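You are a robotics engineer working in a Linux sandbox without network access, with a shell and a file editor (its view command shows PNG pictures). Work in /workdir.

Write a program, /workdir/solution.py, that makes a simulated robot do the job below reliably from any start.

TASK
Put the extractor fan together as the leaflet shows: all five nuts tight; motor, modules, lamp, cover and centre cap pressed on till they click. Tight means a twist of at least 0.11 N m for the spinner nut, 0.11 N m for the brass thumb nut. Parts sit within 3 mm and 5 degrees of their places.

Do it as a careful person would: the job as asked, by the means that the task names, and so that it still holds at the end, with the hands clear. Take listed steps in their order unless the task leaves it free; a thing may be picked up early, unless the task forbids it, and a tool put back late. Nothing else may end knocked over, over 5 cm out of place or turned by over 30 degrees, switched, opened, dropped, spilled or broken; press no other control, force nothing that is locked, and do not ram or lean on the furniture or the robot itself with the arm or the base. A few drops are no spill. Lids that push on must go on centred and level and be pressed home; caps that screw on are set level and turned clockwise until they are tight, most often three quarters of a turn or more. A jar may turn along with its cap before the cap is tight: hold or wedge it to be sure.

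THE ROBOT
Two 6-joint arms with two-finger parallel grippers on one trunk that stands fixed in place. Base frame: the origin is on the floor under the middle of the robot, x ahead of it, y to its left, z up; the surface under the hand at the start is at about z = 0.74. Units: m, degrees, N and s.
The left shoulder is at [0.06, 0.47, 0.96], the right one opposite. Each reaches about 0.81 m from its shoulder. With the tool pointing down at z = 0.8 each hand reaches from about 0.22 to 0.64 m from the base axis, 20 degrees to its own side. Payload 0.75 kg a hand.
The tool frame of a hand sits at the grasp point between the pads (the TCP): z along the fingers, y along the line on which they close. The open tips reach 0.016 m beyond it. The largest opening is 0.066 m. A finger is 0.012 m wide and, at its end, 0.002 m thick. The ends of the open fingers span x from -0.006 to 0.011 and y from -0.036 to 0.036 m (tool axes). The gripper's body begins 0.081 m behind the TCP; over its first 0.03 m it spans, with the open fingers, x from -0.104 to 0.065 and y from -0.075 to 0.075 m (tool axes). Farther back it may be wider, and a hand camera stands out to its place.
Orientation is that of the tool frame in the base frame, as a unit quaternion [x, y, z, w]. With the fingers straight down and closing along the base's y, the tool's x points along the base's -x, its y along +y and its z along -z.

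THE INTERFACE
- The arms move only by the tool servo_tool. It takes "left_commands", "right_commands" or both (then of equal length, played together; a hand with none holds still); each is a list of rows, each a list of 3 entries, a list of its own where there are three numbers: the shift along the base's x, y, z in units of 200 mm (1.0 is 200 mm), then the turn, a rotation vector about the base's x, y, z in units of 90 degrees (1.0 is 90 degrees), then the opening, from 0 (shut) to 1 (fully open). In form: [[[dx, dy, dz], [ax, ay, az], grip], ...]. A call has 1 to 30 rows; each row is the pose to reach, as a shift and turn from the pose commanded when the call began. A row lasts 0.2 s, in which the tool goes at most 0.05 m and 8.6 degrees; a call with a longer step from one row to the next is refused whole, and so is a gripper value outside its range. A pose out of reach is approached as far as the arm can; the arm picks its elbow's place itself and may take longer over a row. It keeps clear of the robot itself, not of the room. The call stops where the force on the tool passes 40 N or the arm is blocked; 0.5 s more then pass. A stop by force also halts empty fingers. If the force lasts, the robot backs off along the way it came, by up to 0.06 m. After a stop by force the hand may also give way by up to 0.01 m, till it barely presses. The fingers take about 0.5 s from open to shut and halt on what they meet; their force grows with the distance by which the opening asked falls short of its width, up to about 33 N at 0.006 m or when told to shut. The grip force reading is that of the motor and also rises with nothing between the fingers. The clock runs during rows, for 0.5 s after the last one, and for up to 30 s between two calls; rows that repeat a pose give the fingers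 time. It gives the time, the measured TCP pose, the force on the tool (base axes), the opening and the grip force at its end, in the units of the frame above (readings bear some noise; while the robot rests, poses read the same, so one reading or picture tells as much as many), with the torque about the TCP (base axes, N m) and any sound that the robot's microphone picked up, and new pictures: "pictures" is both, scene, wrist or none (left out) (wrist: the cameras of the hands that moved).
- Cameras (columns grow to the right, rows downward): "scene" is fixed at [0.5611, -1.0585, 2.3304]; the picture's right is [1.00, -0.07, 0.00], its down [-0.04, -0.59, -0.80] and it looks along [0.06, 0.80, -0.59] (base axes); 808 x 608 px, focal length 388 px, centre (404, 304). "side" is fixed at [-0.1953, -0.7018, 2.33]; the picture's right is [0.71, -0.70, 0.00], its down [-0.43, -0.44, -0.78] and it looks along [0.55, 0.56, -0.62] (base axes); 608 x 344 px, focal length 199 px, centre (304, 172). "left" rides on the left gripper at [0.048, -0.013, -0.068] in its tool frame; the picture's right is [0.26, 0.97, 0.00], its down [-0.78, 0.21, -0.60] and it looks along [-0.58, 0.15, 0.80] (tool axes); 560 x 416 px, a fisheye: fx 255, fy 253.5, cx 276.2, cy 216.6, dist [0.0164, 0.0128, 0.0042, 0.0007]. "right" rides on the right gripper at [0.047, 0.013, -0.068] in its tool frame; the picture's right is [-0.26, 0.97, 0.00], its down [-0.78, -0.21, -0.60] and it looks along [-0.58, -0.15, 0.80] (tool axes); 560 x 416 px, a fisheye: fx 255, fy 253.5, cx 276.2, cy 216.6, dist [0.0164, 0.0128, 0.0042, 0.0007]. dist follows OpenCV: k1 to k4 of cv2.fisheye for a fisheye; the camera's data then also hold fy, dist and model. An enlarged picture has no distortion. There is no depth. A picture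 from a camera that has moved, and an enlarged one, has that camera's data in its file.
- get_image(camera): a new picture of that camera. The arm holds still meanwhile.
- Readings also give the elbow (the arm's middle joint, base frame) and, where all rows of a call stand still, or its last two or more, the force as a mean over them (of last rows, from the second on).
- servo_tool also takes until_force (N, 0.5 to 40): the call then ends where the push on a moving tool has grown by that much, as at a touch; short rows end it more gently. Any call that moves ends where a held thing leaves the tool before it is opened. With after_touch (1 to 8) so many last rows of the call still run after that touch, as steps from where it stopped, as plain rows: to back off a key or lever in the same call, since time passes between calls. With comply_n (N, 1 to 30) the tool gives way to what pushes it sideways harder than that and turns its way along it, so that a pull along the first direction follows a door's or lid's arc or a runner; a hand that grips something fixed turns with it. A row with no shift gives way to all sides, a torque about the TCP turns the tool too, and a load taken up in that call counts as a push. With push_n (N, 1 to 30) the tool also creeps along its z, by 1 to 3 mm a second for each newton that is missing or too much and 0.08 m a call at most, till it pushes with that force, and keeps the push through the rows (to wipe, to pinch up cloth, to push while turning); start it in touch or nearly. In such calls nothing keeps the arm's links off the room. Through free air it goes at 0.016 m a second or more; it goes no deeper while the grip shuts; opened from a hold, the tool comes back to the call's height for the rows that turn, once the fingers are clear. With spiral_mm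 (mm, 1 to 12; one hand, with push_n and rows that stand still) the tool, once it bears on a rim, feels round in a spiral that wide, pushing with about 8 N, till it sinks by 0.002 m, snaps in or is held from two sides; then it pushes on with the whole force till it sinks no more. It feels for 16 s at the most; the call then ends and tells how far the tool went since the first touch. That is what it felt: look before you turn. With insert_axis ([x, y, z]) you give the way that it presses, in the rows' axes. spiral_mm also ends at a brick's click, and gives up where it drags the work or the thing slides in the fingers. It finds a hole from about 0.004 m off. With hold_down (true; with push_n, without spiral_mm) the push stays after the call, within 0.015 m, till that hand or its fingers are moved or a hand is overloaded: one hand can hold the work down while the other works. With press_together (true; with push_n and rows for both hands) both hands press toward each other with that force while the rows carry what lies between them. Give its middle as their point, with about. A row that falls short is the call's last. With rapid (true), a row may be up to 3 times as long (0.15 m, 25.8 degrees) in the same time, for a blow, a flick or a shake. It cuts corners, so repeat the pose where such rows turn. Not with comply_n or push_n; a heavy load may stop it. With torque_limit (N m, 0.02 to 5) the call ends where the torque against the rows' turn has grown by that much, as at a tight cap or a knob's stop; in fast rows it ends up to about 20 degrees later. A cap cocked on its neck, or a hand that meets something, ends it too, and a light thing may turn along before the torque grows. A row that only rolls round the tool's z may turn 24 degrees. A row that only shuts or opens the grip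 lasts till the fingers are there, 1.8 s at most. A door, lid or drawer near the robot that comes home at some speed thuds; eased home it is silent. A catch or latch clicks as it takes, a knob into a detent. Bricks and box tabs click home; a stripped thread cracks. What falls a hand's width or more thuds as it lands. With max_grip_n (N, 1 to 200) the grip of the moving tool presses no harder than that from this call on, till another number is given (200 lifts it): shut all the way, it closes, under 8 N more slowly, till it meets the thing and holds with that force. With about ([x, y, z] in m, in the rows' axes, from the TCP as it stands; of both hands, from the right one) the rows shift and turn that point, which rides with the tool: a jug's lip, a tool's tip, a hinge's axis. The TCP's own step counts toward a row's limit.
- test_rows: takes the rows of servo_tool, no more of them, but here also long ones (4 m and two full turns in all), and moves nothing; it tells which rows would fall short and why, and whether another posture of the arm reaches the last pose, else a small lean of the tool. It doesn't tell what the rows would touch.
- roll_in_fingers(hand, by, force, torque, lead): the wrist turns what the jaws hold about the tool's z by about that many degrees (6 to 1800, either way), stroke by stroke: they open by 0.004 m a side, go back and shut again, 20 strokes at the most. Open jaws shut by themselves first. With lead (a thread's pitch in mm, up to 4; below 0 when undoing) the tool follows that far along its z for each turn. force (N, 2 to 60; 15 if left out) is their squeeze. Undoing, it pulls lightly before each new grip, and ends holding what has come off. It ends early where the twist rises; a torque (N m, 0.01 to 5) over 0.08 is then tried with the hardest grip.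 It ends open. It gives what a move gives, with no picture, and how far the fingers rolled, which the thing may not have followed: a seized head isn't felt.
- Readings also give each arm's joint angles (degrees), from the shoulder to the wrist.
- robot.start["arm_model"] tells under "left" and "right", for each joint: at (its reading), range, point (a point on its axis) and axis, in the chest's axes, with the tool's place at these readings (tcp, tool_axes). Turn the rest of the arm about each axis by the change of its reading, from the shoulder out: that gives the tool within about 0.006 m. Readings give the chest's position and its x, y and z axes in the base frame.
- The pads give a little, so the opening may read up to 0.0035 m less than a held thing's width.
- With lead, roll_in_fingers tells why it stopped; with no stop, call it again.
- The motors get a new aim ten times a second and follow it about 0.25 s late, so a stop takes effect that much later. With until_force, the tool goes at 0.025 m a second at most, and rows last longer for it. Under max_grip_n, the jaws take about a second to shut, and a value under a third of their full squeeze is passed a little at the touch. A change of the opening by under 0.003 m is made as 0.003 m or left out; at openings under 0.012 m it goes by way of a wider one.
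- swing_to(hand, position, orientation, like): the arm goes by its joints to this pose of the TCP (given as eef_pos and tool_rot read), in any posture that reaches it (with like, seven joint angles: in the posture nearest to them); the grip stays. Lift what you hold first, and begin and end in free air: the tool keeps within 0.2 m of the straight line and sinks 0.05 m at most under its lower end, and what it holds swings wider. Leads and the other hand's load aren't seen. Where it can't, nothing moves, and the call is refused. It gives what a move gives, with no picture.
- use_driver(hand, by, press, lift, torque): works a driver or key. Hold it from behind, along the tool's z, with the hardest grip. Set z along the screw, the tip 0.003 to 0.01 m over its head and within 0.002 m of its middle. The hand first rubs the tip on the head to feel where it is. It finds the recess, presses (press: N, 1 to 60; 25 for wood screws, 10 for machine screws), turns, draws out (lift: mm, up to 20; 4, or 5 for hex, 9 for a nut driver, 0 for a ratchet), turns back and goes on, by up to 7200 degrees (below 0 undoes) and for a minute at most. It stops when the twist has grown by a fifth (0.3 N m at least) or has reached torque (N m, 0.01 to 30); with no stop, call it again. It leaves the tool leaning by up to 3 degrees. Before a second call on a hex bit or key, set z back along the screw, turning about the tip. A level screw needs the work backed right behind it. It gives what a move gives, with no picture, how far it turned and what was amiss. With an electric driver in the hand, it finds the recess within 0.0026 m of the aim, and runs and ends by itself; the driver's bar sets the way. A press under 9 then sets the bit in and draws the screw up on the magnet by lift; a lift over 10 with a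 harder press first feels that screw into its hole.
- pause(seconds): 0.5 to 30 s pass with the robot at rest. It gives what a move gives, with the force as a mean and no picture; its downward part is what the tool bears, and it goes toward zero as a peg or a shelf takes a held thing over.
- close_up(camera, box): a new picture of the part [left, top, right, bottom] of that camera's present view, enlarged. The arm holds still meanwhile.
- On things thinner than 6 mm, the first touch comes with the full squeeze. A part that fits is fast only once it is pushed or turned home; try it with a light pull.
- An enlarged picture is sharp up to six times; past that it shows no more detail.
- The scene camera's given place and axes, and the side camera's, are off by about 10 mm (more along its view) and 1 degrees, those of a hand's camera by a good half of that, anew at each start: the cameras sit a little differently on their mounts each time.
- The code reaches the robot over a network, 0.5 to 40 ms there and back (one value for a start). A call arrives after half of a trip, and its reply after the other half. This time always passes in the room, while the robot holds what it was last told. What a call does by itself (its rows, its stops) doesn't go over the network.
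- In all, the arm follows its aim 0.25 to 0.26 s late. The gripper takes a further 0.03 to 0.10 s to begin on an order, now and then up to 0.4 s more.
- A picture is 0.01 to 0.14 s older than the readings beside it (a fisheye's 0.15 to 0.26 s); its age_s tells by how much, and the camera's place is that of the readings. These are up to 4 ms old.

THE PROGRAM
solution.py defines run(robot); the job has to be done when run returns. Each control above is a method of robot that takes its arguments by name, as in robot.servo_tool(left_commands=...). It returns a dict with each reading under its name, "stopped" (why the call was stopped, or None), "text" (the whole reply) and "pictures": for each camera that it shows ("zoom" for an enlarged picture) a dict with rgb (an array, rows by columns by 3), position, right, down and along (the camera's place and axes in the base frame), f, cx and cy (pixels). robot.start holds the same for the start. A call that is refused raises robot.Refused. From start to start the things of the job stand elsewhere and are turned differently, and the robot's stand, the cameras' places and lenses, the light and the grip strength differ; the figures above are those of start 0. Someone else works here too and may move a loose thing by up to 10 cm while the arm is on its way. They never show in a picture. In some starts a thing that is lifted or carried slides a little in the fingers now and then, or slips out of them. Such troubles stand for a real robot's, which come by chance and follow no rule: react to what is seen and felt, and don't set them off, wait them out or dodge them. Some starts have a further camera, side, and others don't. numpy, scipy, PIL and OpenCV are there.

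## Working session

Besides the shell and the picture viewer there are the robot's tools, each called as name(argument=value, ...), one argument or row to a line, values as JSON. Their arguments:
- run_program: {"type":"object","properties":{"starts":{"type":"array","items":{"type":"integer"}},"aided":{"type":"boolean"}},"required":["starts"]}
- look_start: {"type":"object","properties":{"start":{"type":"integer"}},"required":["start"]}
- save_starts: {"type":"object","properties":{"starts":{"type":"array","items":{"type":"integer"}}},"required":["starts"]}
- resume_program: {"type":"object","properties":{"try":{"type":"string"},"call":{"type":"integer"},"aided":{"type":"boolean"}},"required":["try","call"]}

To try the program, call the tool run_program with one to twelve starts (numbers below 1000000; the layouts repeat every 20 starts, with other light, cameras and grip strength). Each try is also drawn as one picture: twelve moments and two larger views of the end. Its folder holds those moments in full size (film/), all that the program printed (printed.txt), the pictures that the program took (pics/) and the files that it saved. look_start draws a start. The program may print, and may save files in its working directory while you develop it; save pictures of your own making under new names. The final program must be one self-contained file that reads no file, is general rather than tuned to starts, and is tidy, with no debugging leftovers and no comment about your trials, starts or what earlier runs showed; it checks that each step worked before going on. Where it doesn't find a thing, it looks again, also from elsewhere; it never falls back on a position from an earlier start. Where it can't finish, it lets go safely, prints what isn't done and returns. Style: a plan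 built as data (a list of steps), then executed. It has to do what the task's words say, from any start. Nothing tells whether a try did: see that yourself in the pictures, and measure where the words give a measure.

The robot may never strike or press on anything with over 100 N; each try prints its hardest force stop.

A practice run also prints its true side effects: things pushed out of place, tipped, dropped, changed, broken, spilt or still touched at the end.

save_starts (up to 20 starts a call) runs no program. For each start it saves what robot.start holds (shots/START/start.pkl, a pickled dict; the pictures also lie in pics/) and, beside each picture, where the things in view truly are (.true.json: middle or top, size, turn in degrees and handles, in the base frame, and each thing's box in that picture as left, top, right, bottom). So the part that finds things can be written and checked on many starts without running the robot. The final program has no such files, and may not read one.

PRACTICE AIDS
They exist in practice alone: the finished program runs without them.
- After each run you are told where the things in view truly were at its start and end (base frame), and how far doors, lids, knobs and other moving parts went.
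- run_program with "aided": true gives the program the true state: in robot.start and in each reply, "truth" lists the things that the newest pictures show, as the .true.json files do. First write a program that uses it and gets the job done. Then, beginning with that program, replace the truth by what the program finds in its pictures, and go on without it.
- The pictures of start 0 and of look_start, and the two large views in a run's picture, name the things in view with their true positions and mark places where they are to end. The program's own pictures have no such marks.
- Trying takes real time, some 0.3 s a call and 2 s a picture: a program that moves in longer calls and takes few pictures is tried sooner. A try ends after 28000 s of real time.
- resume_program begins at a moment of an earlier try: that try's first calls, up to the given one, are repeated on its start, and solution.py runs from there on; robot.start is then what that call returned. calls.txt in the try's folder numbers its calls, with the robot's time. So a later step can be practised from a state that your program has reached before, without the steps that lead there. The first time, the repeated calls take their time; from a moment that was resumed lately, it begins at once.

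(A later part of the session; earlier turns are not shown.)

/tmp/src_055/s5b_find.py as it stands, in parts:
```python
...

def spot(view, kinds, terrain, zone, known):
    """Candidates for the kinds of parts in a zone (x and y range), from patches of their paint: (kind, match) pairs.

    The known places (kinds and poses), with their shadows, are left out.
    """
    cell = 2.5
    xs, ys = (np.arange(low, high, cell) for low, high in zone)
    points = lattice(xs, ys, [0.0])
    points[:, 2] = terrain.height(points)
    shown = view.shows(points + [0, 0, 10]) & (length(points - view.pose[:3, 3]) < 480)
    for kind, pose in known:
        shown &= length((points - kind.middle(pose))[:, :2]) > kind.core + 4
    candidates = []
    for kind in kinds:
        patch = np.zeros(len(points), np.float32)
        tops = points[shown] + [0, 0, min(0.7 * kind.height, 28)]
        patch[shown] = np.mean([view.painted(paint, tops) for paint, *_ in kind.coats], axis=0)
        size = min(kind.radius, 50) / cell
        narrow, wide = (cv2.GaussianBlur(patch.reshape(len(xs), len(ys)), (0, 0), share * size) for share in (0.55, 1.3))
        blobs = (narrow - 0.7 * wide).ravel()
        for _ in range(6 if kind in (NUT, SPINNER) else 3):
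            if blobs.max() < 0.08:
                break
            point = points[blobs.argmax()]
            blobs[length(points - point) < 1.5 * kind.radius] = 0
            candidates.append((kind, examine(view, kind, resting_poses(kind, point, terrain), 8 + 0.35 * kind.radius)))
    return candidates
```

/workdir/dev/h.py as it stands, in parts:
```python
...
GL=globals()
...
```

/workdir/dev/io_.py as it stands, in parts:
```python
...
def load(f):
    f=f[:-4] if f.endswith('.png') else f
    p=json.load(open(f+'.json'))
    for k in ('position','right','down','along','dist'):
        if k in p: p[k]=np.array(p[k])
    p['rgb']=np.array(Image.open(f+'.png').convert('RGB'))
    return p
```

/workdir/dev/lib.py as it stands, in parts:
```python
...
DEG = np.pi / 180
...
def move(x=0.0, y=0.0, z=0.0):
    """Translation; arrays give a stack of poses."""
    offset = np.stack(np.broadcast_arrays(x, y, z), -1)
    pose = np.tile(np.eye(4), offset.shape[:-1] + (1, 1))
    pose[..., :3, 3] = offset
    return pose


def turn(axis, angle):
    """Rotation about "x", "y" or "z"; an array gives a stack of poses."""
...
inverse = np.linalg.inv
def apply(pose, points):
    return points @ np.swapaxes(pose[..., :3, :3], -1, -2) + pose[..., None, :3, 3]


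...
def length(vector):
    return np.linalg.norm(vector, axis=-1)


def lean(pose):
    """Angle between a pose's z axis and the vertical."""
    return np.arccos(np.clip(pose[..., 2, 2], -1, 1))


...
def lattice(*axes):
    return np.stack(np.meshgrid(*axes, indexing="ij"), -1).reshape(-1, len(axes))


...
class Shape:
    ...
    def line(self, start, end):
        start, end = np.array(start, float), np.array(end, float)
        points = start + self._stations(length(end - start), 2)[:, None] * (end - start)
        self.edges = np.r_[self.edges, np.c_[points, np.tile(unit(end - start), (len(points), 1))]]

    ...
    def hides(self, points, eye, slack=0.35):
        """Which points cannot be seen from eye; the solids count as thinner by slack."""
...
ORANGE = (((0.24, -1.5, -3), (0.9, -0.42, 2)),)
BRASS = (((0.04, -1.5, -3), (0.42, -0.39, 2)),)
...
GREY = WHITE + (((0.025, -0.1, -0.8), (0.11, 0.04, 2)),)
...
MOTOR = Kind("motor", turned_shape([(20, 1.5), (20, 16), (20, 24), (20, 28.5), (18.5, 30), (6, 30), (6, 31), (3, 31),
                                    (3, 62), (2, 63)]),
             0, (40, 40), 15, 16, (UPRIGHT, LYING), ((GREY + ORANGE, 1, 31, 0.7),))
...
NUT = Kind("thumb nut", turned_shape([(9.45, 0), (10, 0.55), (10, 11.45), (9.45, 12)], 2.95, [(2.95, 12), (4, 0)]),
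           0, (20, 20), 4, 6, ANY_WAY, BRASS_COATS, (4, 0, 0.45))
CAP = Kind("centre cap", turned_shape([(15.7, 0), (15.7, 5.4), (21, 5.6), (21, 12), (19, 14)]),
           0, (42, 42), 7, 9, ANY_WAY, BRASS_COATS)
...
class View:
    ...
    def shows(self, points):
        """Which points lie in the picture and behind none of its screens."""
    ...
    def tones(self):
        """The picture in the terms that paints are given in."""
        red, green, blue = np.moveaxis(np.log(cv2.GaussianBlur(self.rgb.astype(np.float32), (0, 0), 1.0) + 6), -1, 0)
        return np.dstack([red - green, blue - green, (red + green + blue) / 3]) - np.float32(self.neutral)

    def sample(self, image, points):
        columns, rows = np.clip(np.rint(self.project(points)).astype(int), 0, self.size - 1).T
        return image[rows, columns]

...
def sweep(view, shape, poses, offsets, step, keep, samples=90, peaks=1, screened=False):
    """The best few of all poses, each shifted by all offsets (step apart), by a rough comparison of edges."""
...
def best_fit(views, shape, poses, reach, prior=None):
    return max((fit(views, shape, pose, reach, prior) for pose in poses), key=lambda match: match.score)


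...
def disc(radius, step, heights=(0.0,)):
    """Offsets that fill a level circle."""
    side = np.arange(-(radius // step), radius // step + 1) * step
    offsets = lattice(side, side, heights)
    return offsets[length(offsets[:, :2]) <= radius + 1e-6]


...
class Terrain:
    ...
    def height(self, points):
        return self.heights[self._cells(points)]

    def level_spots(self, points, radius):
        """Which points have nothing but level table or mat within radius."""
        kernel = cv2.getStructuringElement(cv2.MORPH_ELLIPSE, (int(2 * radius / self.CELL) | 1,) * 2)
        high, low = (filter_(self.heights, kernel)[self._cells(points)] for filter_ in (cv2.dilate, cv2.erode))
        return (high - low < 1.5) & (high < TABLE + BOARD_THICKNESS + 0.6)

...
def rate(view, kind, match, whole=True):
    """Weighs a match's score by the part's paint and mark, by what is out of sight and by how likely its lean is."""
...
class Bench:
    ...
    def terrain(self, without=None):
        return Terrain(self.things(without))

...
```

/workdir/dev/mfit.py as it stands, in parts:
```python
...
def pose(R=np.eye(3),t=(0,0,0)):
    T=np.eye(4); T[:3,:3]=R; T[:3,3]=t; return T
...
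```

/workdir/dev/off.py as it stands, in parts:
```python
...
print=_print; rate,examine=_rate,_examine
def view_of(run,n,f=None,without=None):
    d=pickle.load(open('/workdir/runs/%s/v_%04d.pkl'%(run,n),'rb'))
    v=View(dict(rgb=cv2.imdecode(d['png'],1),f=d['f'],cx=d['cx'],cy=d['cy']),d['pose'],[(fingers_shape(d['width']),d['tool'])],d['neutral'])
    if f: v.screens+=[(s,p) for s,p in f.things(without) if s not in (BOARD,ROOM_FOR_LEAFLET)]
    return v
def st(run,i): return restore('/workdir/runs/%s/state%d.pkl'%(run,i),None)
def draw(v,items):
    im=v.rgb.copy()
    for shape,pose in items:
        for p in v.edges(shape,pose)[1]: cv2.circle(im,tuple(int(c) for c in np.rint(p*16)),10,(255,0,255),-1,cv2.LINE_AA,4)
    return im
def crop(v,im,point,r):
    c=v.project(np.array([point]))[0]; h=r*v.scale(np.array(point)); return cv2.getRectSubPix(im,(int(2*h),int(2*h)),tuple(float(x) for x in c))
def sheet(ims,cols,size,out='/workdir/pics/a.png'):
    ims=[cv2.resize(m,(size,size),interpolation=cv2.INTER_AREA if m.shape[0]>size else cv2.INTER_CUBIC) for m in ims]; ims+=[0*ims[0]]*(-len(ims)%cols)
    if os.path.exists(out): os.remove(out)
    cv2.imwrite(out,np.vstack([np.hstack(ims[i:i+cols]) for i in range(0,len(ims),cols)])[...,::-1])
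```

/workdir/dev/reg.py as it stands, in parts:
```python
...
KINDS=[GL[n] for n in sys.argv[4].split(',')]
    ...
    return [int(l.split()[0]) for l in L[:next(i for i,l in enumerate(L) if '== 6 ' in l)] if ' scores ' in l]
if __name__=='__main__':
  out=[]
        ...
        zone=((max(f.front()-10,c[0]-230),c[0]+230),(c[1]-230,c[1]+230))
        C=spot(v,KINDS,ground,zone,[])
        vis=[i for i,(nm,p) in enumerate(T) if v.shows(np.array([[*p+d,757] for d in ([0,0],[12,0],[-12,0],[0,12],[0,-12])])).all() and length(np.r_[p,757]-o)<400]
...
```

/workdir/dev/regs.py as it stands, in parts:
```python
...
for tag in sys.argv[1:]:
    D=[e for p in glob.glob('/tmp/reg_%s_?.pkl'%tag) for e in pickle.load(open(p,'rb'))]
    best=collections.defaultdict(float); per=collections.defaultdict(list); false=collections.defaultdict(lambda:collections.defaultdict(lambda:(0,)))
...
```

```bash
cd /workdir; cat > /tmp/b.py <<'E'
exec(open('/workdir/dev/off.py').read())
np.set_printoptions(precision=2)
D=[e for p in glob.glob('/tmp/reg_base_?.pkl') for e in pickle.load(open(p,'rb'))]
runs=sorted({e[0] for e in D}); S={k:[] for k in('mtop','mside','mband','wood','mat','ntop','nside','ctop')}
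F=open('/tmp/tones.txt','w')
for r in runs:
    E=[e for e in D if e[0]==r]; T=E[0][2]; f=st(r,5); ter=f.terrain()
    views={e[1]:view_of(r,e[1],f) for e in E}; tones={n:v.tones() for n,v in views.items()}
    rgbs={n:cv2.GaussianBlur(v.rgb.astype(np.float32),(0,0),1.) for n,v in views.items()}
    def samp(n,P): v=views[n]; P=P[v.shows(P)]; return np.c_[v.sample(tones[n],P),v.sample(rgbs[n],P)]
    for i,(nm,p) in enumerate(T):
        kind={'motor':MOTOR,'thumb nut':NUT,'centre cap':CAP}.get(nm)
        if not kind: continue
        c=[c for e in E for c in e[4] if c[0]==nm and length(c[2][:2]-p)<16]
        if nm=='motor' and r[-2:] in('78','38'): pose=move(*p,748)@turn('x',28*DEG); pose=move(*(p-(pose@move(z=31))[:2,3]))@pose
        elif c: pose=max(c,key=lambda c:c[1])[3]
        else: continue
        for e in E:
            if i not in e[3]: continue
            n=e[1]; v=views[n]
            m=best_fit([v],kind.shape,sweep(v,kind.shape,[pose],disc(8,2.),2.,2,peaks=2),3,None)
            if m.score<.5: continue
            eye=(inverse(m.pose)@v.pose)[:3,3]; pts=kind.patches[0]; fa=pts[~kind.shape.hides(pts,eye)]; Q=apply(m.pose,fa*[.9,.9,1]); z=fa[:,2]
            if kind is MOTOR:
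                S['mtop'].append((r,samp(n,Q[z>29.5]))); S['mside'].append((r,samp(n,Q[(z<14)]))); S['mband'].append((r,samp(n,Q[(z>17)&(z<23)])))
                print(r,n,'edge %.2f rated %.2f'%(m.score,rate(v,kind,m).score),'L%.0f'%(lean(m.pose)/DEG),file=F)
            else: S['ntop' if kind is NUT else 'ctop'].append((r,samp(n,Q)))
    P=lattice(np.arange(260,640,12.),np.arange(-600,600,12.),[740.]); lv=ter.level_spots(P,15); h=ter.height(P)
    far=np.min([length(P[:,:2]-p) for nm,p in T],0)>75
    for n in views:
        S['wood'].append((r,samp(n,P[lv&far&(h<741)]))); S['mat'].append((r,samp(n,P[lv&far&(h>741)]+[0,0,9])))
pickle.dump(S,open('/tmp/tones.pkl','wb'))
E
time python3 /tmp/b.py; cat > /tmp/c.py <<'E'
import pickle,numpy as np,cv2,os
S=pickle.load(open('/tmp/tones.pkl','rb')); ims=[]
keys=['mtop','mside','mband','ntop','wood','mat']
for ax in ((0,1),(0,2)):
  row=[]
  for k in keys:
    X=np.concatenate([x for r,x in S[k] if len(x)])
    rng=[(-.3,.7),(-.9,.3)] if ax==(0,1) else [(-.3,.7),(-1.4,1.)]
    H=np.histogram2d(X[:,ax[0]],X[:,ax[1]],bins=(125,180),range=rng)[0].T[::-1]
    im=cv2.resize(cv2.applyColorMap((255*np.log1p(H)/np.log1p(H.max())).astype(np.uint8),cv2.COLORMAP_INFERNO),(250,360),interpolation=0)
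    for x in np.arange(-.2,.7,.2): cv2.line(im,(int((x+.3)*250),0),(int((x+.3)*250),360),(90,90,90) if abs(x)>.01 else (255,255,255),1)
    for y in np.arange(-1.4,1,.2): yy=int((rng[1][1]-y)/(rng[1][1]-rng[1][0])*360); cv2.line(im,(0,yy),(250,yy),(90,90,90) if abs(y)>.01 else (255,255,255),1)
    cv2.putText(im,k,(5,350),0,.6,(0,255,0),1); row.append(im)
  ims.append(np.hstack(row))
os.remove('/workdir/pics/a.png'); cv2.imwrite('/workdir/pics/a.png',np.vstack(ims))
E
python3 /tmp/c.py; awk '{print $4,$6}' /tmp/tones.txt | sort -k2 -n | head -30 | tr '\n' ';'
```

```text
0.61 0.36;0.58 0.38;0.60 0.43;0.70 0.43;0.51 0.44;0.51 0.49;0.50 0.50;0.51 0.50;0.55 0.50;0.51 0.51;0.51 0.51;0.51 0.51;0.51 0.51;0.62 0.51;0.52 0.52;0.56 0.52;0.56 0.52;0.68 0.52;0.53 0.53;0.53 0.53;0.53 0.53;0.57 0.53;0.57 0.53;0.63 0.53;0.64 0.53;0.54 0.54;0.54 0.54;0.56 0.54;0.55 0.55;0.55 0.55;
real	0m19.843s
user	0m20.182s
sys	0m0.379s
```

View /workdir/pics/a.png

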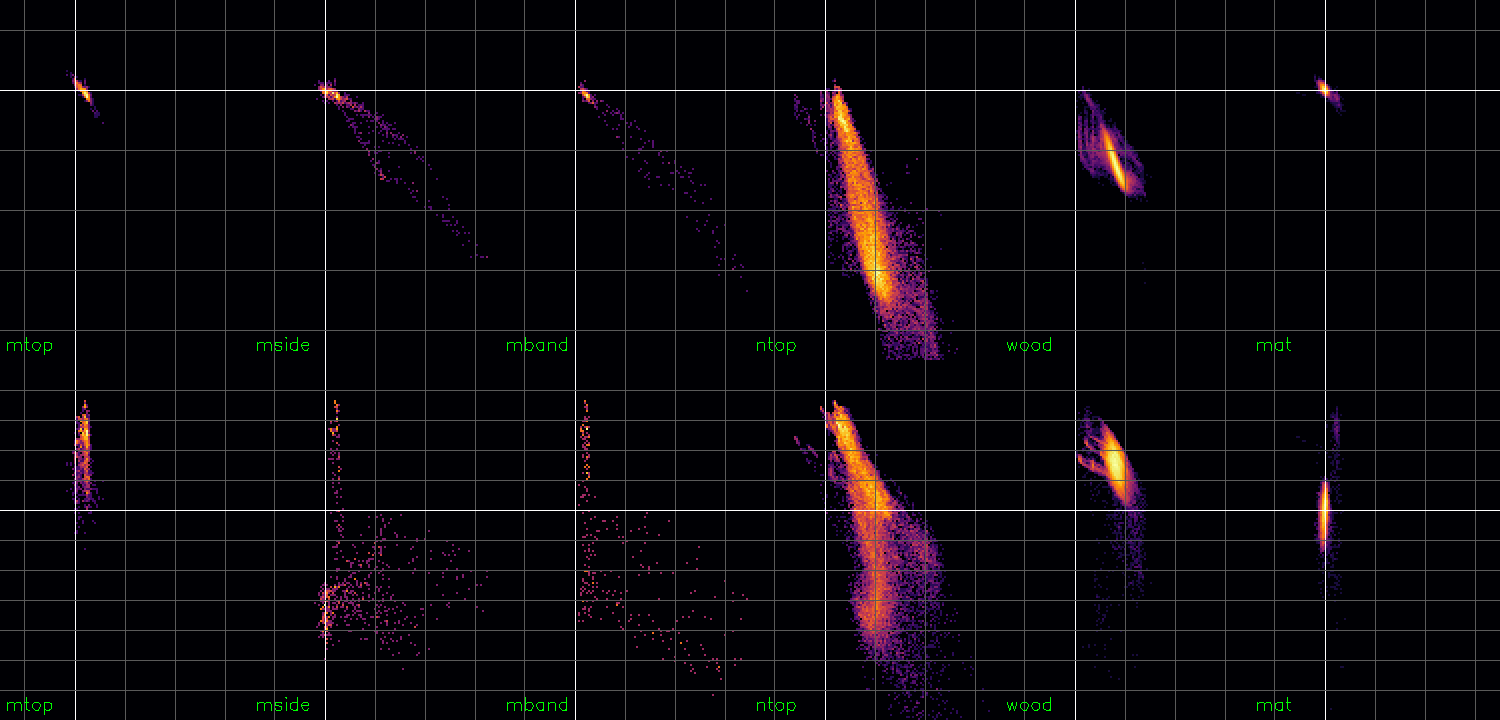

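```bash
cd /workdir; cat > dev/regv.py <<'E'
exec(open('/workdir/dev/off.py').read())
tag,name,lim=sys.argv[1],sys.argv[2],float(sys.argv[3])
D=[e for p in glob.glob('/tmp/reg_%s_?.pkl'%tag) for e in pickle.load(open(p,'rb'))]; ims=[]
kind=next(k for k in GL.values() if isinstance(k,Kind) and k.name==name)
for r in sorted({e[0] for e in D}):
    E=[e for e in D if e[0]==r]
    for i,(nm,p) in enumerate(E[0][2]):
        if nm!=name: continue
        C={e[1]:max([c for c in e[4] if c[0]==nm and length(c[2][:2]-p)<16],key=lambda c:c[1],default=None) for e in E if i in e[3]}
        if max([c[1] for c in C.values() if c],default=0)<lim:
            print(r,p,{n:c and round(c[1],2) for n,c in C.items()})
            for n,c in list(C.items())[:3]:
                v=view_of(r,n); im=cv2.resize(crop(v,draw(v,[(kind.shape,c[3])] if c else []),np.r_[p,757],kind.radius+28),(200,200)); cv2.putText(im,'%s %d %.2f'%(r[-2:],n,c[1] if c else 0),(3,15),0,.5,(0,0,255),2); ims.append(im)
sheet(ims[:35],7,200)
E
python3 dev/regv.py base "thumb nut" 0.5
```

```text
053_start29 [ 361.5 -212.7] {63: np.float64(0.31), 65: None, 67: None}
053_start33 [ 399.4 -282.7] {63: np.float64(0.31)}
053_start39 [541.9 248.6] {68: np.float64(0.36)}
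054_start43 [529.7 216.7] {54: np.float64(0.2)}
054_start43 [ 563.2 -375.1] {67: None}
055_start62 [ 301.8 -339.4] {65: None, 67: np.float64(0.36)}
055_start69 [ 361.  -213.2] {63: None, 65: None, 67: None}
055_start78 [340.6 271.7] {62: np.float64(0.34), 68: np.float64(0.25)}
055_start78 [371.6 444.7] {62: None}
055_start78 [ 617.5 -167.4] {57: np.float64(0.48)}
055_start78 [ 428.3 -266. ] {51: np.float64(0.26)}
055_start79 [310.1 361. ] {64: None, 66: np.float64(0.44)}
055_start79 [542.1 248. ] {68: np.float64(0.4)}
```

View /workdir/pics/a.png

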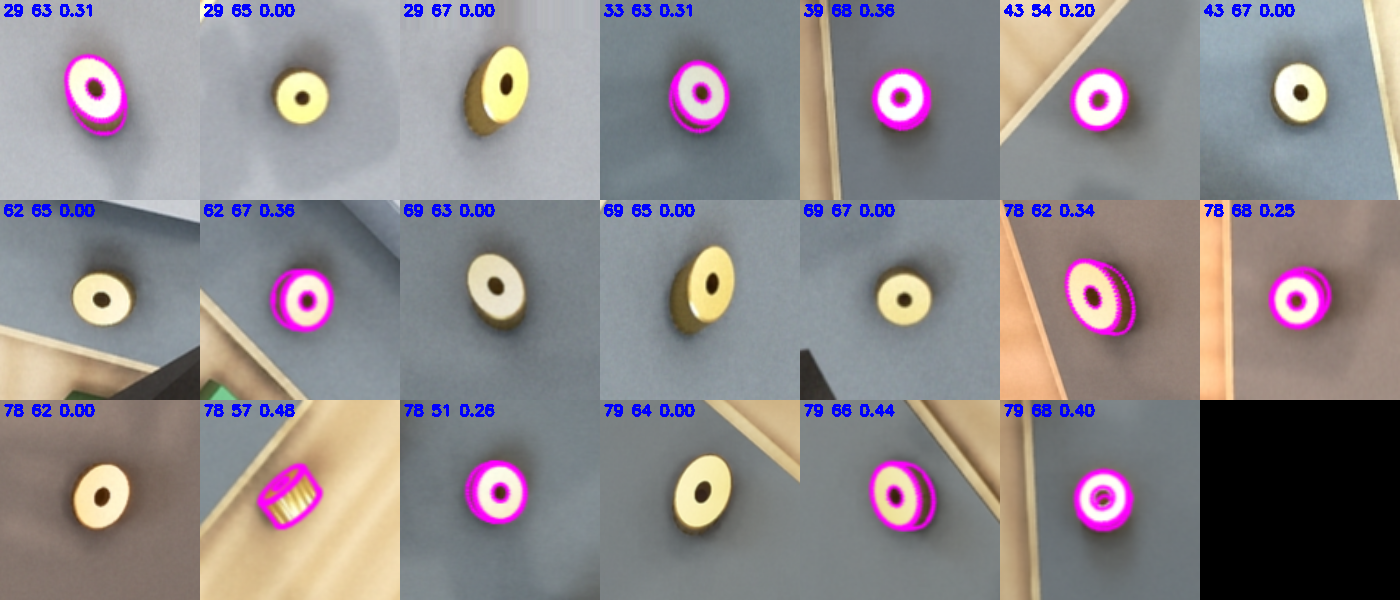

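```bash
cd /workdir; python3 - <<'E'
s=open('dev/reg.py').read()
s=s.replace("C=spot(v,KINDS,ground,zone,[])","C=[c for kd in KINDS for c in spot(v,[kd],ground,zone,[(BY[nm],move(*p,749)) for nm,p in T if nm!=kd.name and nm not in('motor','thumb nut')])]")
s=s.replace("if __name__=='__main__':","BY={k.name:k for k in list(GL.values()) if isinstance(k,Kind)}\nif len(sys.argv)>5: exec(open(sys.argv[5]).read())\nif __name__=='__main__':")
open('dev/reg.py','w').write(s)
E
cat > /tmp/v1.py <<'E'
SHINING_BRASS = BRASS + (((-0.12, -0.4, 0.2), (0.16, 0.02, 2)),)
NUT.coats=CAP.coats=((BRASS, -1, 15, 0.1), (SHINING_BRASS, -1, 15, 0.75))
STEEL=GREY+ORANGE+(((0.025,-0.35,-3),(0.3,0.04,-0.05)),((-0.14,-0.02,0.3),(0,0.08,2)))
MOTOR.coats=((STEEL,1,31,.7),)
import inspect
src=open('/workdir/src/s5b_find.py').read(); exec(src[src.index('def spot'):].replace('0.7 * wide','0.9 * wide').replace('< 0.08','< 0.06'))
E
export OMP_NUM_THREADS=1 OPENBLAS_NUM_THREADS=1; time (python3 dev/reg.py b2 0 1 MOTOR,NUT & python3 dev/reg.py v1 0 1 MOTOR,NUT /tmp/v1.py; wait); python3 dev/regs.py b2 v1 | sed 's/np.float64//g' | cut -c1-330
```

```text
Still running in the background as job /tmp/bash_jobs.1000/4905e0a658a8 (pid 12254).
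```

```bash
cd /workdir; cat src/s1_* src/s4_*
```

```text
"""Puts the extractor fan together.

The hand cameras are calibrated on the fingers and on the housing. Every thing is found by
matching an edge model of it, is measured again in the fingers and against its place before it
goes in, and is checked there afterwards. Lengths are in mm, angles in radians, and a pose is a
4 x 4 matrix in the base frame unless said otherwise.
"""
from copy import copy
from dataclasses import dataclass
from functools import lru_cache
from itertools import permutations

import cv2
import numpy as np
from scipy.optimize import lsq_linear
from scipy.spatial.transform import Rotation

DEG = np.pi / 180
TABLE = 740.0
BOARD_THICKNESS = 9.0
DECK_FRONT, DECK_TOP = 178.0, 830.0


class Trouble(Exception):
    """An action did not work out; it may be tried again."""


class Stuck(Trouble):
    """There is no way to go on while the housing stands where it does."""


# ---------------------------------------------------------------------------------- geometry

def move(x=0.0, y=0.0, z=0.0):
    """Translation; arrays give a stack of poses."""
    offset = np.stack(np.broadcast_arrays(x, y, z), -1)
    pose = np.tile(np.eye(4), offset.shape[:-1] + (1, 1))
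    pose[..., :3, 3] = offset
    return pose


def turn(axis, angle):
    """Rotation about "x", "y" or "z"; an array gives a stack of poses."""
    i, j = {"x": (1, 2), "y": (2, 0), "z": (0, 1)}[axis]
    pose = np.tile(np.eye(4), np.shape(angle) + (1, 1))
    pose[..., i, i] = pose[..., j, j] = np.cos(angle)
    pose[..., j, i] = np.sin(angle)
    pose[..., i, j] = -np.sin(angle)
    return pose


def from_vector(vector):
    """Pose from a shift and a rotation vector."""
    vector = np.asarray(vector, float)
    pose = move(*np.moveaxis(vector[..., :3], -1, 0))
    pose[..., :3, :3] = Rotation.from_rotvec(vector[..., 3:]).as_matrix()
    return pose


def to_vector(pose):
    return np.concatenate([pose[..., :3, 3], Rotation.from_matrix(pose[..., :3, :3]).as_rotvec()], -1)


inverse = np.linalg.inv


def apply(pose, points):
    return points @ np.swapaxes(pose[..., :3, :3], -1, -2) + pose[..., None, :3, 3]


def unit(vector):
    vector = np.asarray(vector, float)
    return vector / np.maximum(np.linalg.norm(vector, axis=-1, keepdims=True), 1e-12)


def length(vector):
    return np.linalg.norm(vector, axis=-1)


def lean(pose):
    """Angle between a pose's z axis and the vertical."""
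    return np.arccos(np.clip(pose[..., 2, 2], -1, 1))


def heading(pose):
    return np.arctan2(pose[..., 1, 0] - pose[..., 0, 1], pose[..., 0, 0] + pose[..., 1, 1])


def levelled(pose):
    return move(*pose[:3, 3]) @ turn("z", heading(pose))


def on_table(pose):
    return move(pose[0, 3], pose[1, 3], TABLE) @ turn("z", heading(pose))


def likeness(pose, others):
    """1 for the same pose, falling to 0 over some centimetres or tens of degrees."""
    return np.exp(-np.square(length(to_vector(inverse(pose) @ others) / ([40] * 3 + [0.6] * 3))))


def wrapped(angle, period=2 * np.pi):
    return (angle + period / 2) % period - period / 2


def around(count, period=2 * np.pi):
    return np.arange(count) * period / count


def compass(count):
    """Level unit vectors all around."""
    return np.c_[np.cos(around(count)), np.sin(around(count)), np.zeros(count)]


def spread(low, high, step):
    """Evenly spaced values from low to high, both included, no farther apart than step."""
    return np.linspace(low, high, int(np.ceil(abs(high - low) / step)) + 1)


def lattice(*axes):
    return np.stack(np.meshgrid(*axes, indexing="ij"), -1).reshape(-1, len(axes))


def products(first, second):
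    """Every pose of one stack times every pose of another."""
    return (first.reshape(-1, 1, 4, 4) @ second.reshape(1, -1, 4, 4)).reshape(-1, 4, 4)


DOWN = turn("y", np.pi)


# -------------------------------------------------------------------------------------- arms

UPPER_ARM, ELBOW_SET, FOREARM, HAND = 300.0, 60.0, 300.0, 199.8
JOINT_LOW = np.array([-120, -80, 30, -150, 16, -168]) * DEG
JOINT_HIGH = np.array([120, 66, 160, 150, 121, 168]) * DEG
WIDEST = 66.0


def forward(joints):
    """Pose of the tool in the shoulder's frame."""
    waist, shoulder, elbow, forearm, wrist, roll = np.moveaxis(joints, -1, 0)
    return (turn("z", waist) @ turn("y", shoulder) @ move(ELBOW_SET, 0, UPPER_ARM) @ turn("y", elbow)
            @ move(z=FOREARM) @ turn("z", forearm) @ turn("y", wrist) @ turn("z", roll) @ move(z=HAND))


def backward(pose):
    """Joint angles for a tool pose in the shoulder's frame; out of reach gives a straight elbow."""
    x, y, z = np.moveaxis(pose[..., :3, 3] - HAND * pose[..., :3, 2], -1, 0)
    upper, skew = np.hypot(UPPER_ARM, ELBOW_SET), np.arctan2(ELBOW_SET, UPPER_ARM)
    bend = np.arccos(np.clip((x * x + y * y + z * z - upper ** 2 - FOREARM ** 2) / (2 * upper * FOREARM), -1, 1))
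    slant = np.arctan2(np.hypot(x, y), z) - np.arctan2(FOREARM * np.sin(bend), upper + FOREARM * np.cos(bend))
    waist = np.arctan2(y, x)
    hand = turn("y", -slant - bend) @ turn("z", -waist) @ pose
    return np.stack([waist, slant - skew, bend + skew, np.arctan2(hand[..., 1, 2], hand[..., 0, 2]),
                     lean(hand), np.arctan2(hand[..., 2, 1], -hand[..., 2, 0])], -1)


def strain(joints):
    """How awkward a posture is: 0 well inside the joints' ranges, infinite outside them."""
    room = np.minimum(joints - JOINT_LOW, JOINT_HIGH - joints) / DEG
    return np.where(room.min(-1) < 0, np.inf, np.square(np.clip(1 - room / 20, 0, 1)).sum(-1))


class Arm:
    """One arm with its gripper and camera; all poses are true ones, as far as they are calibrated."""

    SAG = np.array([0, -1.2, -0.45, 0, 0, 0]) * DEG
    PLAY = np.array([0.1, 0.85, 0.45, 0.08, 0.08, 0.08]) * DEG
    SOFTNESS = np.array([6, 1, 1.15, 3, 6, 0])

    def __init__(self, link, name):
        self.link, self.name = link, name
        self.side = 1 if name == "left" else -1
        start = link.readings
        self.shoulder = move(*1000 * np.add(start["arm_model"][name]["point"][1], start["chest position"]))
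        picture = start["pictures"][name]
        self.lens = np.array([picture["f"], picture["cx"], picture["cy"]])
        self.frame = np.array(picture["rgb"].shape[1::-1])
        camera = move(*1000 * np.array(picture["position"]))
        axes = np.array([picture["right"], picture["down"], picture["along"]]).T
        camera[:3, :3] = Rotation.from_matrix(axes).as_matrix()
        self.given_mount = inverse(self.read_pose()) @ camera
        self.errors = np.zeros(18)      # joint offsets, error of the shoulder's pose, error of the camera's mount
        self.sag = self.SAG.copy()      # command minus angle of each joint, in the middle of its play
        self.trend = np.zeros(6)        # the way that each joint moved last
        self.aim = self.joints() + self.sag
        self.neutral = np.zeros(3)      # the mats' colour in this camera
        self.grip = WIDEST
        self.load = None                # the part in the fingers and its pose in the tool frame

    def reading(self, name):
        return self.link.readings[f"{self.name}_{name}"]

    def read_pose(self):
        pose = move(*1000 * np.array(self.reading("eef_pos")))
        pose[:3, :3] = Rotation.from_quat(self.reading("tool_rot")).as_matrix()
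        return pose

    def joints(self):
        return backward(inverse(self.shoulder) @ self.read_pose())

    def width(self):
        return 1000 * self.reading("grip_width")

    def push(self):
        """The upward force on the tool, with the joints' friction in it."""
        return self.reading("wrist_force")[2]

    def touch_force(self):
        """The reading that will tell of a touch from below, judged while the hand is still free."""
        return np.clip(self.push(), 3.5, 8.0) + 6.0

    def tool(self, joints=None, errors=None):
        joints = self.joints() if joints is None else joints
        errors = self.errors if errors is None else errors
        return self.shoulder @ from_vector(errors[6:12]) @ forward(joints + errors[:6])

    def mount(self, errors=None):
        return self.given_mount @ from_vector((self.errors if errors is None else errors)[12:])

    def solve(self, poses):
        return backward(inverse(self.shoulder @ from_vector(self.errors[6:12])) @ poses) - self.errors[:6]

    def straight(self, start, end, step):
        """Joint angles along a straight line of the tool, without its start."""
        twist = to_vector(inverse(start) @ end)
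        shares = np.linspace(0, 1, int(max(length(twist[:3]) / step, length(twist[3:]) / (4 * DEG))) + 2)[1:]
        return self.solve(start @ from_vector(shares[:, None] * twist))

    def follow(self, path, rest=2):
        """Drives through joint angles, leading each joint by its sag and its play."""
        aims = []
        for joints, change in zip(path, np.diff(np.r_[[self.joints()], path], axis=0)):
            self.trend = np.where(np.abs(change) > 0.03 * DEG, np.sign(change), self.trend)
            aims.append(joints + self.sag + self.trend * self.PLAY)
        self._send(aims, rest)
        self.sag = np.clip(self.aim - self.joints() - self.trend * self.PLAY, self.SAG - 1.2 * DEG, self.SAG + 1.2 * DEG)

    def nudge(self, wanted, tip):
        """A small shift and turn of a point of the hand, which reverses neither shoulder nor elbow for their wide play."""
        joints = self.joints()
        here, moved = self.tool(joints) @ tip, self.tool(joints + 1e-5 * np.eye(6)) @ tip
        slope = np.c_[moved[:, :3, 3] - here[:3, 3], to_vector(moved @ inverse(here))[:, 3:]].T / 1e-5
        weight = 1 / np.array([0.1, 0.1, 0.3, 1.5 * DEG, 1.5 * DEG, 0.5 * DEG])
        change = lsq_linear(np.r_[slope * weight[:, None], np.eye(6) / (2 * DEG)], np.r_[wanted * weight, np.zeros(6)],
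                            ([-1, 0, 0, -1, -1, -1], 1), method="bvls").x
        trend = np.where(np.abs(change) > 0.03 * DEG, np.sign(change), self.trend)
        play, self.trend = (trend - self.trend) * self.PLAY * [1, 0.5, 0.5, 1, 1, 1], trend
        self._send([self.aim + change + play], 1)

    def _yielding(self):
        """How the joints give way when the hand is pushed up by 1 mm; as a lead it pushes with no sideways part."""
        joints = self.joints()
        levers = (self.tool(joints + 1e-5 * np.eye(6)) - self.tool(joints))[:, 2, 3] / 1e-5
        return self.SOFTNESS * levers / (self.SOFTNESS @ np.square(levers))

    def bear_down(self, depth):
        """Pushes harder on what the hand rests on, by lowering its command."""
        self._send([self.aim - depth * self._yielding()], 1)

    def relax(self, push=0.0):
        """Commands the angles that the joints have, with no lead for their play, so that only a push is left."""
        self.trend = np.zeros(6)
        self._send([self.joints() + self.sag - push * self._yielding()], 1)

    def roll(self, angle, step=None, torque=None):
        """Turns the last joint to an angle, or until a torque is met."""
        rolls = spread(self.aim[5], angle, step)[1:] if step else [angle]
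        self._send([np.r_[self.aim[:5], roll] for roll in rolls], 0, **({"torque_limit": torque} if torque else {}))

    def feel_round(self, force, radius):
        """Pushes down and feels round in a spiral for the way in."""
        row = [[0, 0, 0], [0, 0, 0], self.grip / WIDEST]
        self.link.call("servo_tool", **{f"{self.name}_commands": [row] * 3}, push_n=force, spiral_mm=radius,
                       insert_axis=[0, 0, -1])
        self.reset_aim()

    def reset_aim(self):
        """Commands the pose that holds the arm where it is, so that the commanded pose is known again."""
        self.aim, self.trend = self.joints() + self.sag, np.zeros(6)
        pose = self.shoulder @ forward(self.aim)
        self.link.call("swing_to", hand=self.name, position=(pose[:3, 3] / 1000).tolist(),
                       orientation=Rotation.from_matrix(pose[:3, :3]).as_quat().tolist(), like=self.reading("joint angles"))

    def _send(self, aims, rest, **options):
        steps = []
        for start, end in zip([self.aim] + aims, aims):
            ends = forward(np.array([start, end]))
            twist = to_vector(inverse(ends[0]) @ ends[1])
            only_roll = np.allclose(start[:5], end[:5], rtol=0, atol=1e-9)
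            count = int(abs(end[5] - start[5]) / (22 * DEG) if only_roll
                        else max(length(twist[:3]) / 44, length(twist[3:]) / (7.6 * DEG))) + 1
            steps += list(np.linspace(start, end, count + 1)[1:])
        steps += steps[-1:] * rest
        for batch in np.array_split(steps, int(np.ceil(len(steps) / 30))):
            origin, poses = forward(self.aim), forward(batch)
            shifts = (poses[:, :3, 3] - origin[:3, 3]) / 200
            turns = to_vector(poses @ inverse(origin))[:, 3:] / (90 * DEG)
            rows = [[a.tolist(), b.tolist(), self.grip / WIDEST] for a, b in zip(shifts, turns)]
            reply = self.link.call("servo_tool", **{f"{self.name}_commands": rows}, **options)
            self.aim = batch[-1]
            if reply["stopped"] or "out of reach" in reply["text"]:
                self.reset_aim()
                raise Trouble(f"the {self.name} hand stopped: {reply['stopped'] or 'out of reach'}")

    def set_grip(self, width, rest=2):
        self.grip = float(np.clip(width, 0, WIDEST))
        self._send([self.aim], rest)

    def look(self, point, radius):
        """A view that takes in a ball around a point."""
        tool = self.tool()
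        camera = tool @ self.mount()
        x, y, z = (inverse(camera) @ np.r_[point, 1])[:3]
        focal, centre = self.lens[0], self.lens[1:]
        middle = centre + unit([x, y]) * focal * np.arctan2(np.hypot(x, y), z)
        half = np.clip(focal * np.arctan2(radius, length([x, y, z])), 36, 170)
        middle = np.clip(middle, half, self.frame - half)
        reply = self.link.call("close_up", camera=self.name, box=np.r_[middle - half, middle + half].tolist())
        return View(reply["pictures"]["zoom"], camera, [(fingers_shape(round(self.width())), tool)], self.neutral)


class Link:
    """The calls to the robot, with its latest readings."""

    def __init__(self, robot):
        self.robot = robot
        self.readings = dict(robot.start)
        self.clicked = False

    def call(self, name, **arguments):
        try:
            reply = getattr(self.robot, name)(**arguments)
        except self.robot.Refused as refusal:
            raise Trouble(f"{name} was refused: {refusal}") from refusal
        self.readings.update({key: value for key, value in reply.items() if key != "pictures"})
        self.clicked |= any(sound in str(reply.get("heard")) for sound in ("snap", "click"))
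        return reply
```

```bash
cd /workdir; cat src/s2_models.py
```

```text
# ------------------------------------------------------------------------------------ shapes

class Shape:
    """The edges that a thing shows, the solids that hide edges, and points all over its skin."""

    FACES = ((0, 1, 3), (4, 5, 7), (0, 1, 5), (2, 3, 7), (0, 2, 6), (1, 3, 7))
    EDGES = [(i, i | bit) for bit in (1, 2, 4) for i in range(8) if not i & bit]

    def __init__(self, spacing):
        self.spacing = spacing
        self.edges = np.zeros((0, 6))       # point, direction
        self.flanks = np.zeros((0, 5))      # axis x and y, radius, height, slope
        self.planes = np.zeros((0, 6, 4))   # the six faces of each block
        self.tubes = np.zeros((0, 6))       # axis x and y, inner and outer radius, bottom, top
        self.skin = np.zeros((0, 3))

    def _stations(self, span, least):
        count = max(least, int(span / self.spacing))
        return (np.arange(count) + 0.5) / count

    def line(self, start, end):
        start, end = np.array(start, float), np.array(end, float)
        points = start + self._stations(length(end - start), 2)[:, None] * (end - start)
        self.edges = np.r_[self.edges, np.c_[points, np.tile(unit(end - start), (len(points), 1))]]

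    def polygon(self, corners):
        for start, end in zip(corners, np.roll(corners, 1, 0)):
            self.line(start, end)

    def rectangle(self, x, y, width, depth, z):
        self.polygon(np.array([[-1, -1, 0], [1, -1, 0], [1, 1, 0], [-1, 1, 0]]) * [width / 2, depth / 2, 0] + [x, y, z])

    def circle(self, radius, z, x=0.0, y=0.0):
        angle = 2 * np.pi * self._stations(2 * np.pi * radius, 12)
        cos, sin, zero = np.cos(angle), np.sin(angle), 0 * angle
        self.edges = np.r_[self.edges, np.c_[x + radius * cos, y + radius * sin, z + zero, -sin, cos, zero]]

    def flank(self, low, high, x=0.0, y=0.0):
        """The side of a cylinder or cone between two (radius, height) pairs."""
        span = np.subtract(high, low, dtype=float)
        profile = low + self._stations(1.5 * length(span), 2)[:, None] * span
        one = np.ones(len(profile))
        self.flanks = np.r_[self.flanks, np.c_[x * one, y * one, profile, span[0] / span[1] * one]]

    def tube(self, inner, outer, bottom, top, x=0.0, y=0.0):
        """A solid ring, or a solid cylinder if inner is 0."""
        self.tubes = np.r_[self.tubes, [[x, y, inner, outer, bottom, top]]]
        profile = np.r_[lattice(spread(inner, outer, 1.8), [bottom, top]), lattice([outer], spread(bottom, top, 1.8))]
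        angle = around(int(3.5 * outer) + 4)
        radius, z = profile[:, :1], profile[:, 1:] + 0 * angle
        points = np.stack([x + radius * np.cos(angle), y + radius * np.sin(angle), z], -1)
        self.skin = np.r_[self.skin, points.reshape(-1, 3)]

    def block(self, corners, edged=False):
        """A convex solid with eight corners in the order that lattice gives them."""
        corners = np.asarray(corners, float)
        a, b, c = (corners[list(index)] for index in zip(*self.FACES))
        normal = unit(np.cross(b - a, c - a))
        normal *= np.sign(((a - corners.mean(0)) * normal).sum(1))[:, None]
        self.planes = np.r_[self.planes, [np.c_[normal, -(normal * a).sum(1)]]]
        cube = corners.reshape(2, 2, 2, 3)
        steps = [spread(0, 1, self.spacing / max(length(np.diff(cube, axis=k)).max(), 1e-3)) for k in range(3)]
        shares = np.concatenate([lattice(*[[0, 1] if k == face else steps[k] for k in range(3)]) for face in range(3)])
        weights = np.prod(np.abs(1 - lattice([0, 1], [0, 1], [0, 1]) - shares[:, None]), axis=2)
        self.skin = np.r_[self.skin, weights @ corners]
        for i, j in self.EDGES if edged else ():
            self.line(corners[i], corners[j])

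    def box(self, x, y, z, edged=False):
        self.block(lattice(x, y, z), edged)

    def lathe(self, profile, bore=0.0, x=0.0, y=0.0):
        """A turned body whose outer corners are the (radius, height) pairs, from the bottom up."""
        for radius, z in profile:
            self.circle(radius, z, x, y)
        for low, high in zip(profile, profile[1:]):
            if high[1] > low[1]:
                self.tube(bore, min(low[0], high[0]), low[1] - 0.3, high[1] + 0.3, x, y)
            if high[1] - low[1] > 2.1:
                self.flank(low, high, x, y)

    def add(self, other, pose, edged):
        """Takes in another shape that stands upright at a pose; unless edged, it only hides things."""
        def shifted(rows, heights):
            rows = rows.copy()
            rows[:, :2] = rows[:, :2] @ pose[:2, :2].T + pose[:2, 3]
            rows[:, heights] += pose[2, 3]
            return rows

        self.planes = np.r_[self.planes, other.planes @ inverse(pose)]
        self.tubes = np.r_[self.tubes, shifted(other.tubes, [4, 5])]
        self.skin = np.r_[self.skin, apply(pose, other.skin)]
        if edged:
            self.edges = np.r_[self.edges, np.c_[apply(pose, other.edges[:, :3]), other.edges[:, 3:] @ pose[:3, :3].T]]
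            self.flanks = np.r_[self.flanks, shifted(other.flanks, [3])]

    def outline(self, eye):
        """Points and directions of all edges, with the flanks as they show from eye."""
        x, y, radius, z, slope = self.flanks.T
        cosine = (radius + slope * (eye[2] - z)) / np.maximum(np.hypot(eye[0] - x, eye[1] - y), 1e-6)
        found = [self.edges]
        for side in (-1, 1):
            angle = np.arctan2(eye[1] - y, eye[0] - x) + side * np.arccos(np.clip(cosine, -1, 1))
            cos, sin = np.cos(angle), np.sin(angle)
            rows = np.c_[x + radius * cos, y + radius * sin, z, unit(np.c_[slope * cos, slope * sin, 1 + 0 * z])]
            found.append(rows[np.abs(cosine) < 1])
        return np.concatenate(found)

    def hides(self, points, eye, slack=0.35):
        """Which points cannot be seen from eye; the solids count as thinner by slack."""
        ray = eye - points + 1e-7
        hidden = np.zeros(len(points), bool)
        if len(self.planes):
            normals, offsets = self.planes[..., :3].reshape(-1, 3).T, self.planes[..., 3].ravel()
            rate = (ray @ normals).reshape(len(points), len(self.planes), 6)
            crossing = -(points @ normals + offsets + slack).reshape(rate.shape) / rate
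            enter = np.where(rate < 0, crossing, 0).max(2)
            hidden |= (np.maximum(enter, 0) < np.minimum(np.where(rate > 0, crossing, 1).min(2), 1)).any(1)
        if len(self.tubes):
            x, y, inner, outer, bottom, top = self.tubes.T
            dx, dy, dz = ray.T[..., None]
            px, py, pz = points[:, :1] - x, points[:, 1:2] - y, points[:, 2:]
            square = dx * dx + dy * dy
            nearest = -(px * dx + py * dy) / square
            miss = nearest ** 2 - (px * px + py * py) / square
            outside = np.sqrt(np.maximum(miss + (outer - slack) ** 2 / square, 0))
            inside = np.sqrt(np.maximum(miss + (inner + slack) ** 2 * (inner > 0) / square, 0))
            low, high = (bottom + slack - pz) / dz, (top - slack - pz) / dz
            enter = np.maximum(np.maximum(np.minimum(low, high), nearest - outside), 0)
            leave = np.minimum(np.minimum(np.maximum(low, high), nearest + outside), 1)
            hidden |= ((enter < leave) & ((enter < nearest - inside) | (leave > nearest + inside))).any(1)
        return hidden


DUCT_X = -30.0
SOCKET_X = 76.0
PLATE_TOP = 10.0
DUCT_TOP = 64.0
STUDS = [(DUCT_X + x, y) for x in (-58.0, 58.0) for y in (-58.0, 58.0)]


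def housing_shape():
    shape = Shape(2.5)
    shape.box((-108, 108), (-80, 80), (0, PLATE_TOP), edged=True)
    shape.lathe([(53.4, PLATE_TOP), (53.4, DUCT_TOP)], 49.9, DUCT_X)
    shape.circle(49.9, DUCT_TOP, DUCT_X)
    for x, y, inner, outer, top in ((DUCT_X, 0, 20.3, 23.8, 19.7), (SOCKET_X, -58, 7.3, 10.6, 17.3)):
        shape.tube(inner, outer, PLATE_TOP, top, x, y)
        shape.flank((outer, PLATE_TOP), (outer, top), x, y)
        for radius, z in ((inner, top), (outer, top), (inner, PLATE_TOP)):
            shape.circle(radius, z, x, y)
    shape.circle(10.6, PLATE_TOP, SOCKET_X, -58)
    for x, y in STUDS:
        shape.lathe([(6.95, PLATE_TOP), (6.95, DUCT_TOP), (2.5, DUCT_TOP), (2.5, 77.5)], 0, x, y)
    top = 17.7
    for z in (PLATE_TOP, top):
        for y, width, depth in ((20, 34.6, 91.8), (42, 23.4, 35.3), (-8, 23.4, 23.4)):
            shape.rectangle(SOCKET_X, y, width, depth, z)
    for y in ((-25.9, -19.7), (3.7, 24.35), (59.65, 65.9)):
        shape.box((SOCKET_X - 17.3, SOCKET_X + 17.3), y, (PLATE_TOP - 1, top))
    for x in ((-17.3, -11.7), (11.7, 17.3)):
        shape.box(np.add(x, SOCKET_X), (-25.9, 65.9), (PLATE_TOP - 1, top))
    return shape


def turned_shape(profile, bore=0.0, rims=()):
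    shape = Shape(1.2)
    shape.lathe(profile, bore)
    for radius, z in rims:
        shape.circle(radius, z)
    return shape


def spinner_shape():
    shape = turned_shape([(12, 0.3), (12, 10.8)], rims=[(4, 0)])
    dome = [(12, 10.8), (11.3, 12.9), (10, 14.8), (8.3, 16.2), (6.3, 17.2), (3, 17.9)]
    for low, high in zip(dome, dome[1:]):
        shape.tube(0, high[0], low[1] - 0.3, high[1])
        shape.flank(low, high)
    return shape


def module_shape(depth):
    shape = Shape(1.5)
    shape.box((-10.9, 10.9), (-depth / 2, depth / 2), (0.1, 27.8), edged=True)
    shape.tube(0, 5, 27, 29.6)
    shape.circle(5, 29.6)
    return shape


def cover_shape():
    shape = Shape(2.0)
    shape.box((-21, 21), (-49.5, 49.5), (0, 35.7), edged=True)
    return shape


def impeller_shape():
    shape = turned_shape([(17, 0), (17, 24)], 3.35, [(3.35, 24), (3.35, 0)])
    for angle in around(5):
        blade = turn("z", angle) @ move(z=9.2) @ turn("x", 23.5 * DEG)
        for side in (-1, 1):
            shape.line(*apply(blade, np.array([[17, 7.4 * side, 0], [38, 13.3 * side, 0]])))
        shape.line(*apply(blade, np.array([[44.1, -8, 0], [44.1, 8, 0]])))
        corners = np.r_[lattice([15], [-6.5, 6.5], [-2, 0]), lattice([44], [-13, 13], [-2, 0])]
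        shape.block(apply(blade, corners))
    return shape


def grille_shape():
    shape = Shape(2.0)
    shape.lathe([(21.05, 3.5), (21.05, 22.8)], 15.9)
    shape.tube(15.9, 56.6, 0, 3)
    for radius, z in ((15.9, 22.3), (32, 3.5), (42.65, 3.5), (53, 3.5), (56.65, 3.5)):
        shape.circle(radius, z)
    for angle in around(4) + np.pi / 4:
        x, y, _ = apply(turn("z", angle), np.array([[82.0, 0, 0]]))[0]
        shape.tube(3.1, 9, 0, 4, x, y)
        for radius, z in ((9, 4), (3.1, 4), (9, 0)):
            shape.circle(radius, z, x, y)
        shape.block(apply(turn("z", angle), lattice([55, 75], [-5, 5], [0, 4])))
        for side in (-5, 5):
            shape.line(*apply(turn("z", angle), np.array([[58, side, 4], [73, side, 4]])))
    return shape


def board_shape():
    shape = Shape(4.0)
    shape.box((-135, 135), (-150, 150), (0, BOARD_THICKNESS), edged=True)
    shape.rectangle(0, 0, 264, 294, BOARD_THICKNESS)
    return shape


def leaflet_shape():
    shape = Shape(5.0)
    shape.block(np.r_[lattice([-96, 96], [-210, 210], [0]), lattice([57, 60], [-210, 210], [265])])
    shape.polygon(np.array([[-96, -210, 0], [-96, 210, 0], [57, 210, 265], [57, -210, 265]]))
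    return shape


def room_shape(foot, top):
    """Room that is left for things that have not been seen yet."""
    shape = Shape(8.0)
    shape.block(np.r_[lattice(*foot), lattice(*top)])
    return shape


FINGERTIP = 16.0


def finger_wedge(opening, side):
    tip = lattice([FINGERTIP], [-1.4, 8.0], [0, 1.65])
    root = lattice([-25], [-15.8, 16.7], [4.1, 18.7])
    return (np.r_[tip, root][:, [1, 2, 0]] + [0, opening / 2, 0]) * [1, side, 1]


@lru_cache(maxsize=None)
def fingers_shape(opening):
    """Both fingers in the tool frame."""
    shape = Shape(2.0)
    for side in (-1, 1):
        wedge = finger_wedge(opening, side)
        shape.block(wedge)
        for i, j in Shape.EDGES:
            if i < 4:
                shape.line(wedge[i], wedge[j])
        rows = [wedge[4:]] + [lattice([-width, width], side * (opening / 2 + np.array([4, 36])), [z])
                              for width, z in ((20, -42), (22, -81))]
        for near, far in zip(rows, rows[1:]):
            shape.block(np.r_[near, far])
    return shape


HOUSING = housing_shape()
BOARD = board_shape()
LEAFLET = leaflet_shape()
ROOM_FOR_PARTS = room_shape(([230, 640], [-650, 650], [0]), ([230, 640], [-650, 650], [80]))
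ROOM_FOR_LEAFLET = room_shape(([560, 820], [-400, 450], [0]), ([690, 820], [-400, 450], [270]))
```

```bash
cat /tmp/bash_jobs.1000/4905e0a658a8/stdout /tmp/bash_jobs.1000/4905e0a658a8/stderr | cut -c1-420
```

```text
== b2 382
motor           views 81 >.36 0.91 >.56 0.37 | worst 0.00:38 0.00:78 0.42:62 0.44:74 0.44:76 0.46:23 0.48:47 | false>.36: 25 / 44
       [((0.5), 'start76', 63, [293, -407, 769], 'terminal cover'), ((0.47), 'start20', 57, [515, 34, 769], ''), ((0.43), 'start44', 64, [511, 147, 774], ''), ((0.43), 'start39', 53, [332, -43, 787], '')]
thumb nut       views 341 >.36 0.87 >.56 0.77 | worst 0.00:78 0.20:43 0.34:78 0.36:62 0.40:69 0.40:79 0.43:29 | false>.36: 28 / 44
       [((0.74), 'start56', 67, [518, -349, 753], ''), ((0.73), 'start36', 69, [520, -350, 753], ''), ((0.68), 'start76', 65, [529, -345, 746], ''), ((0.48), 'start74', 52, [401, -214, 753], 'humidity sensor')]
== v1 382
motor           views 81 >.36 0.94 >.56 0.44 | worst 0.27:78 0.35:39 0.37:79 0.44:74 0.44:76 0.48:23 0.49:47 | false>.36: 26 / 44
       [((0.5), 'start76', 63, [293, -407, 769], 'terminal cover'), ((0.46), 'start20', 57, [515, 34, 769], ''), ((0.45), 'start64', 59, [513, 152, 770], ''), ((0.44), 'start54', 65, [491, 47, 769], '')]
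thumb nut       views 341 >.36 0.91 >.56 0.86 | worst 0.00:58 0.21:43 0.34:78 0.48:39 0.49:78 0.51:38 0.53:71 | false>.36: 26 / 44
       [((0.74), 'start56', 67, [518, -349, 753], ''), ((0.73), 'start36', 69, [520, -350, 753], ''), ((0.68), 'start76', 65, [529, -345, 746], ''), ((0.49), 'start34', 54, [400, -214, 754], 'humidity sensor')]

real	9m53.029s
user	18m50.948s
sys	0m5.398s
```

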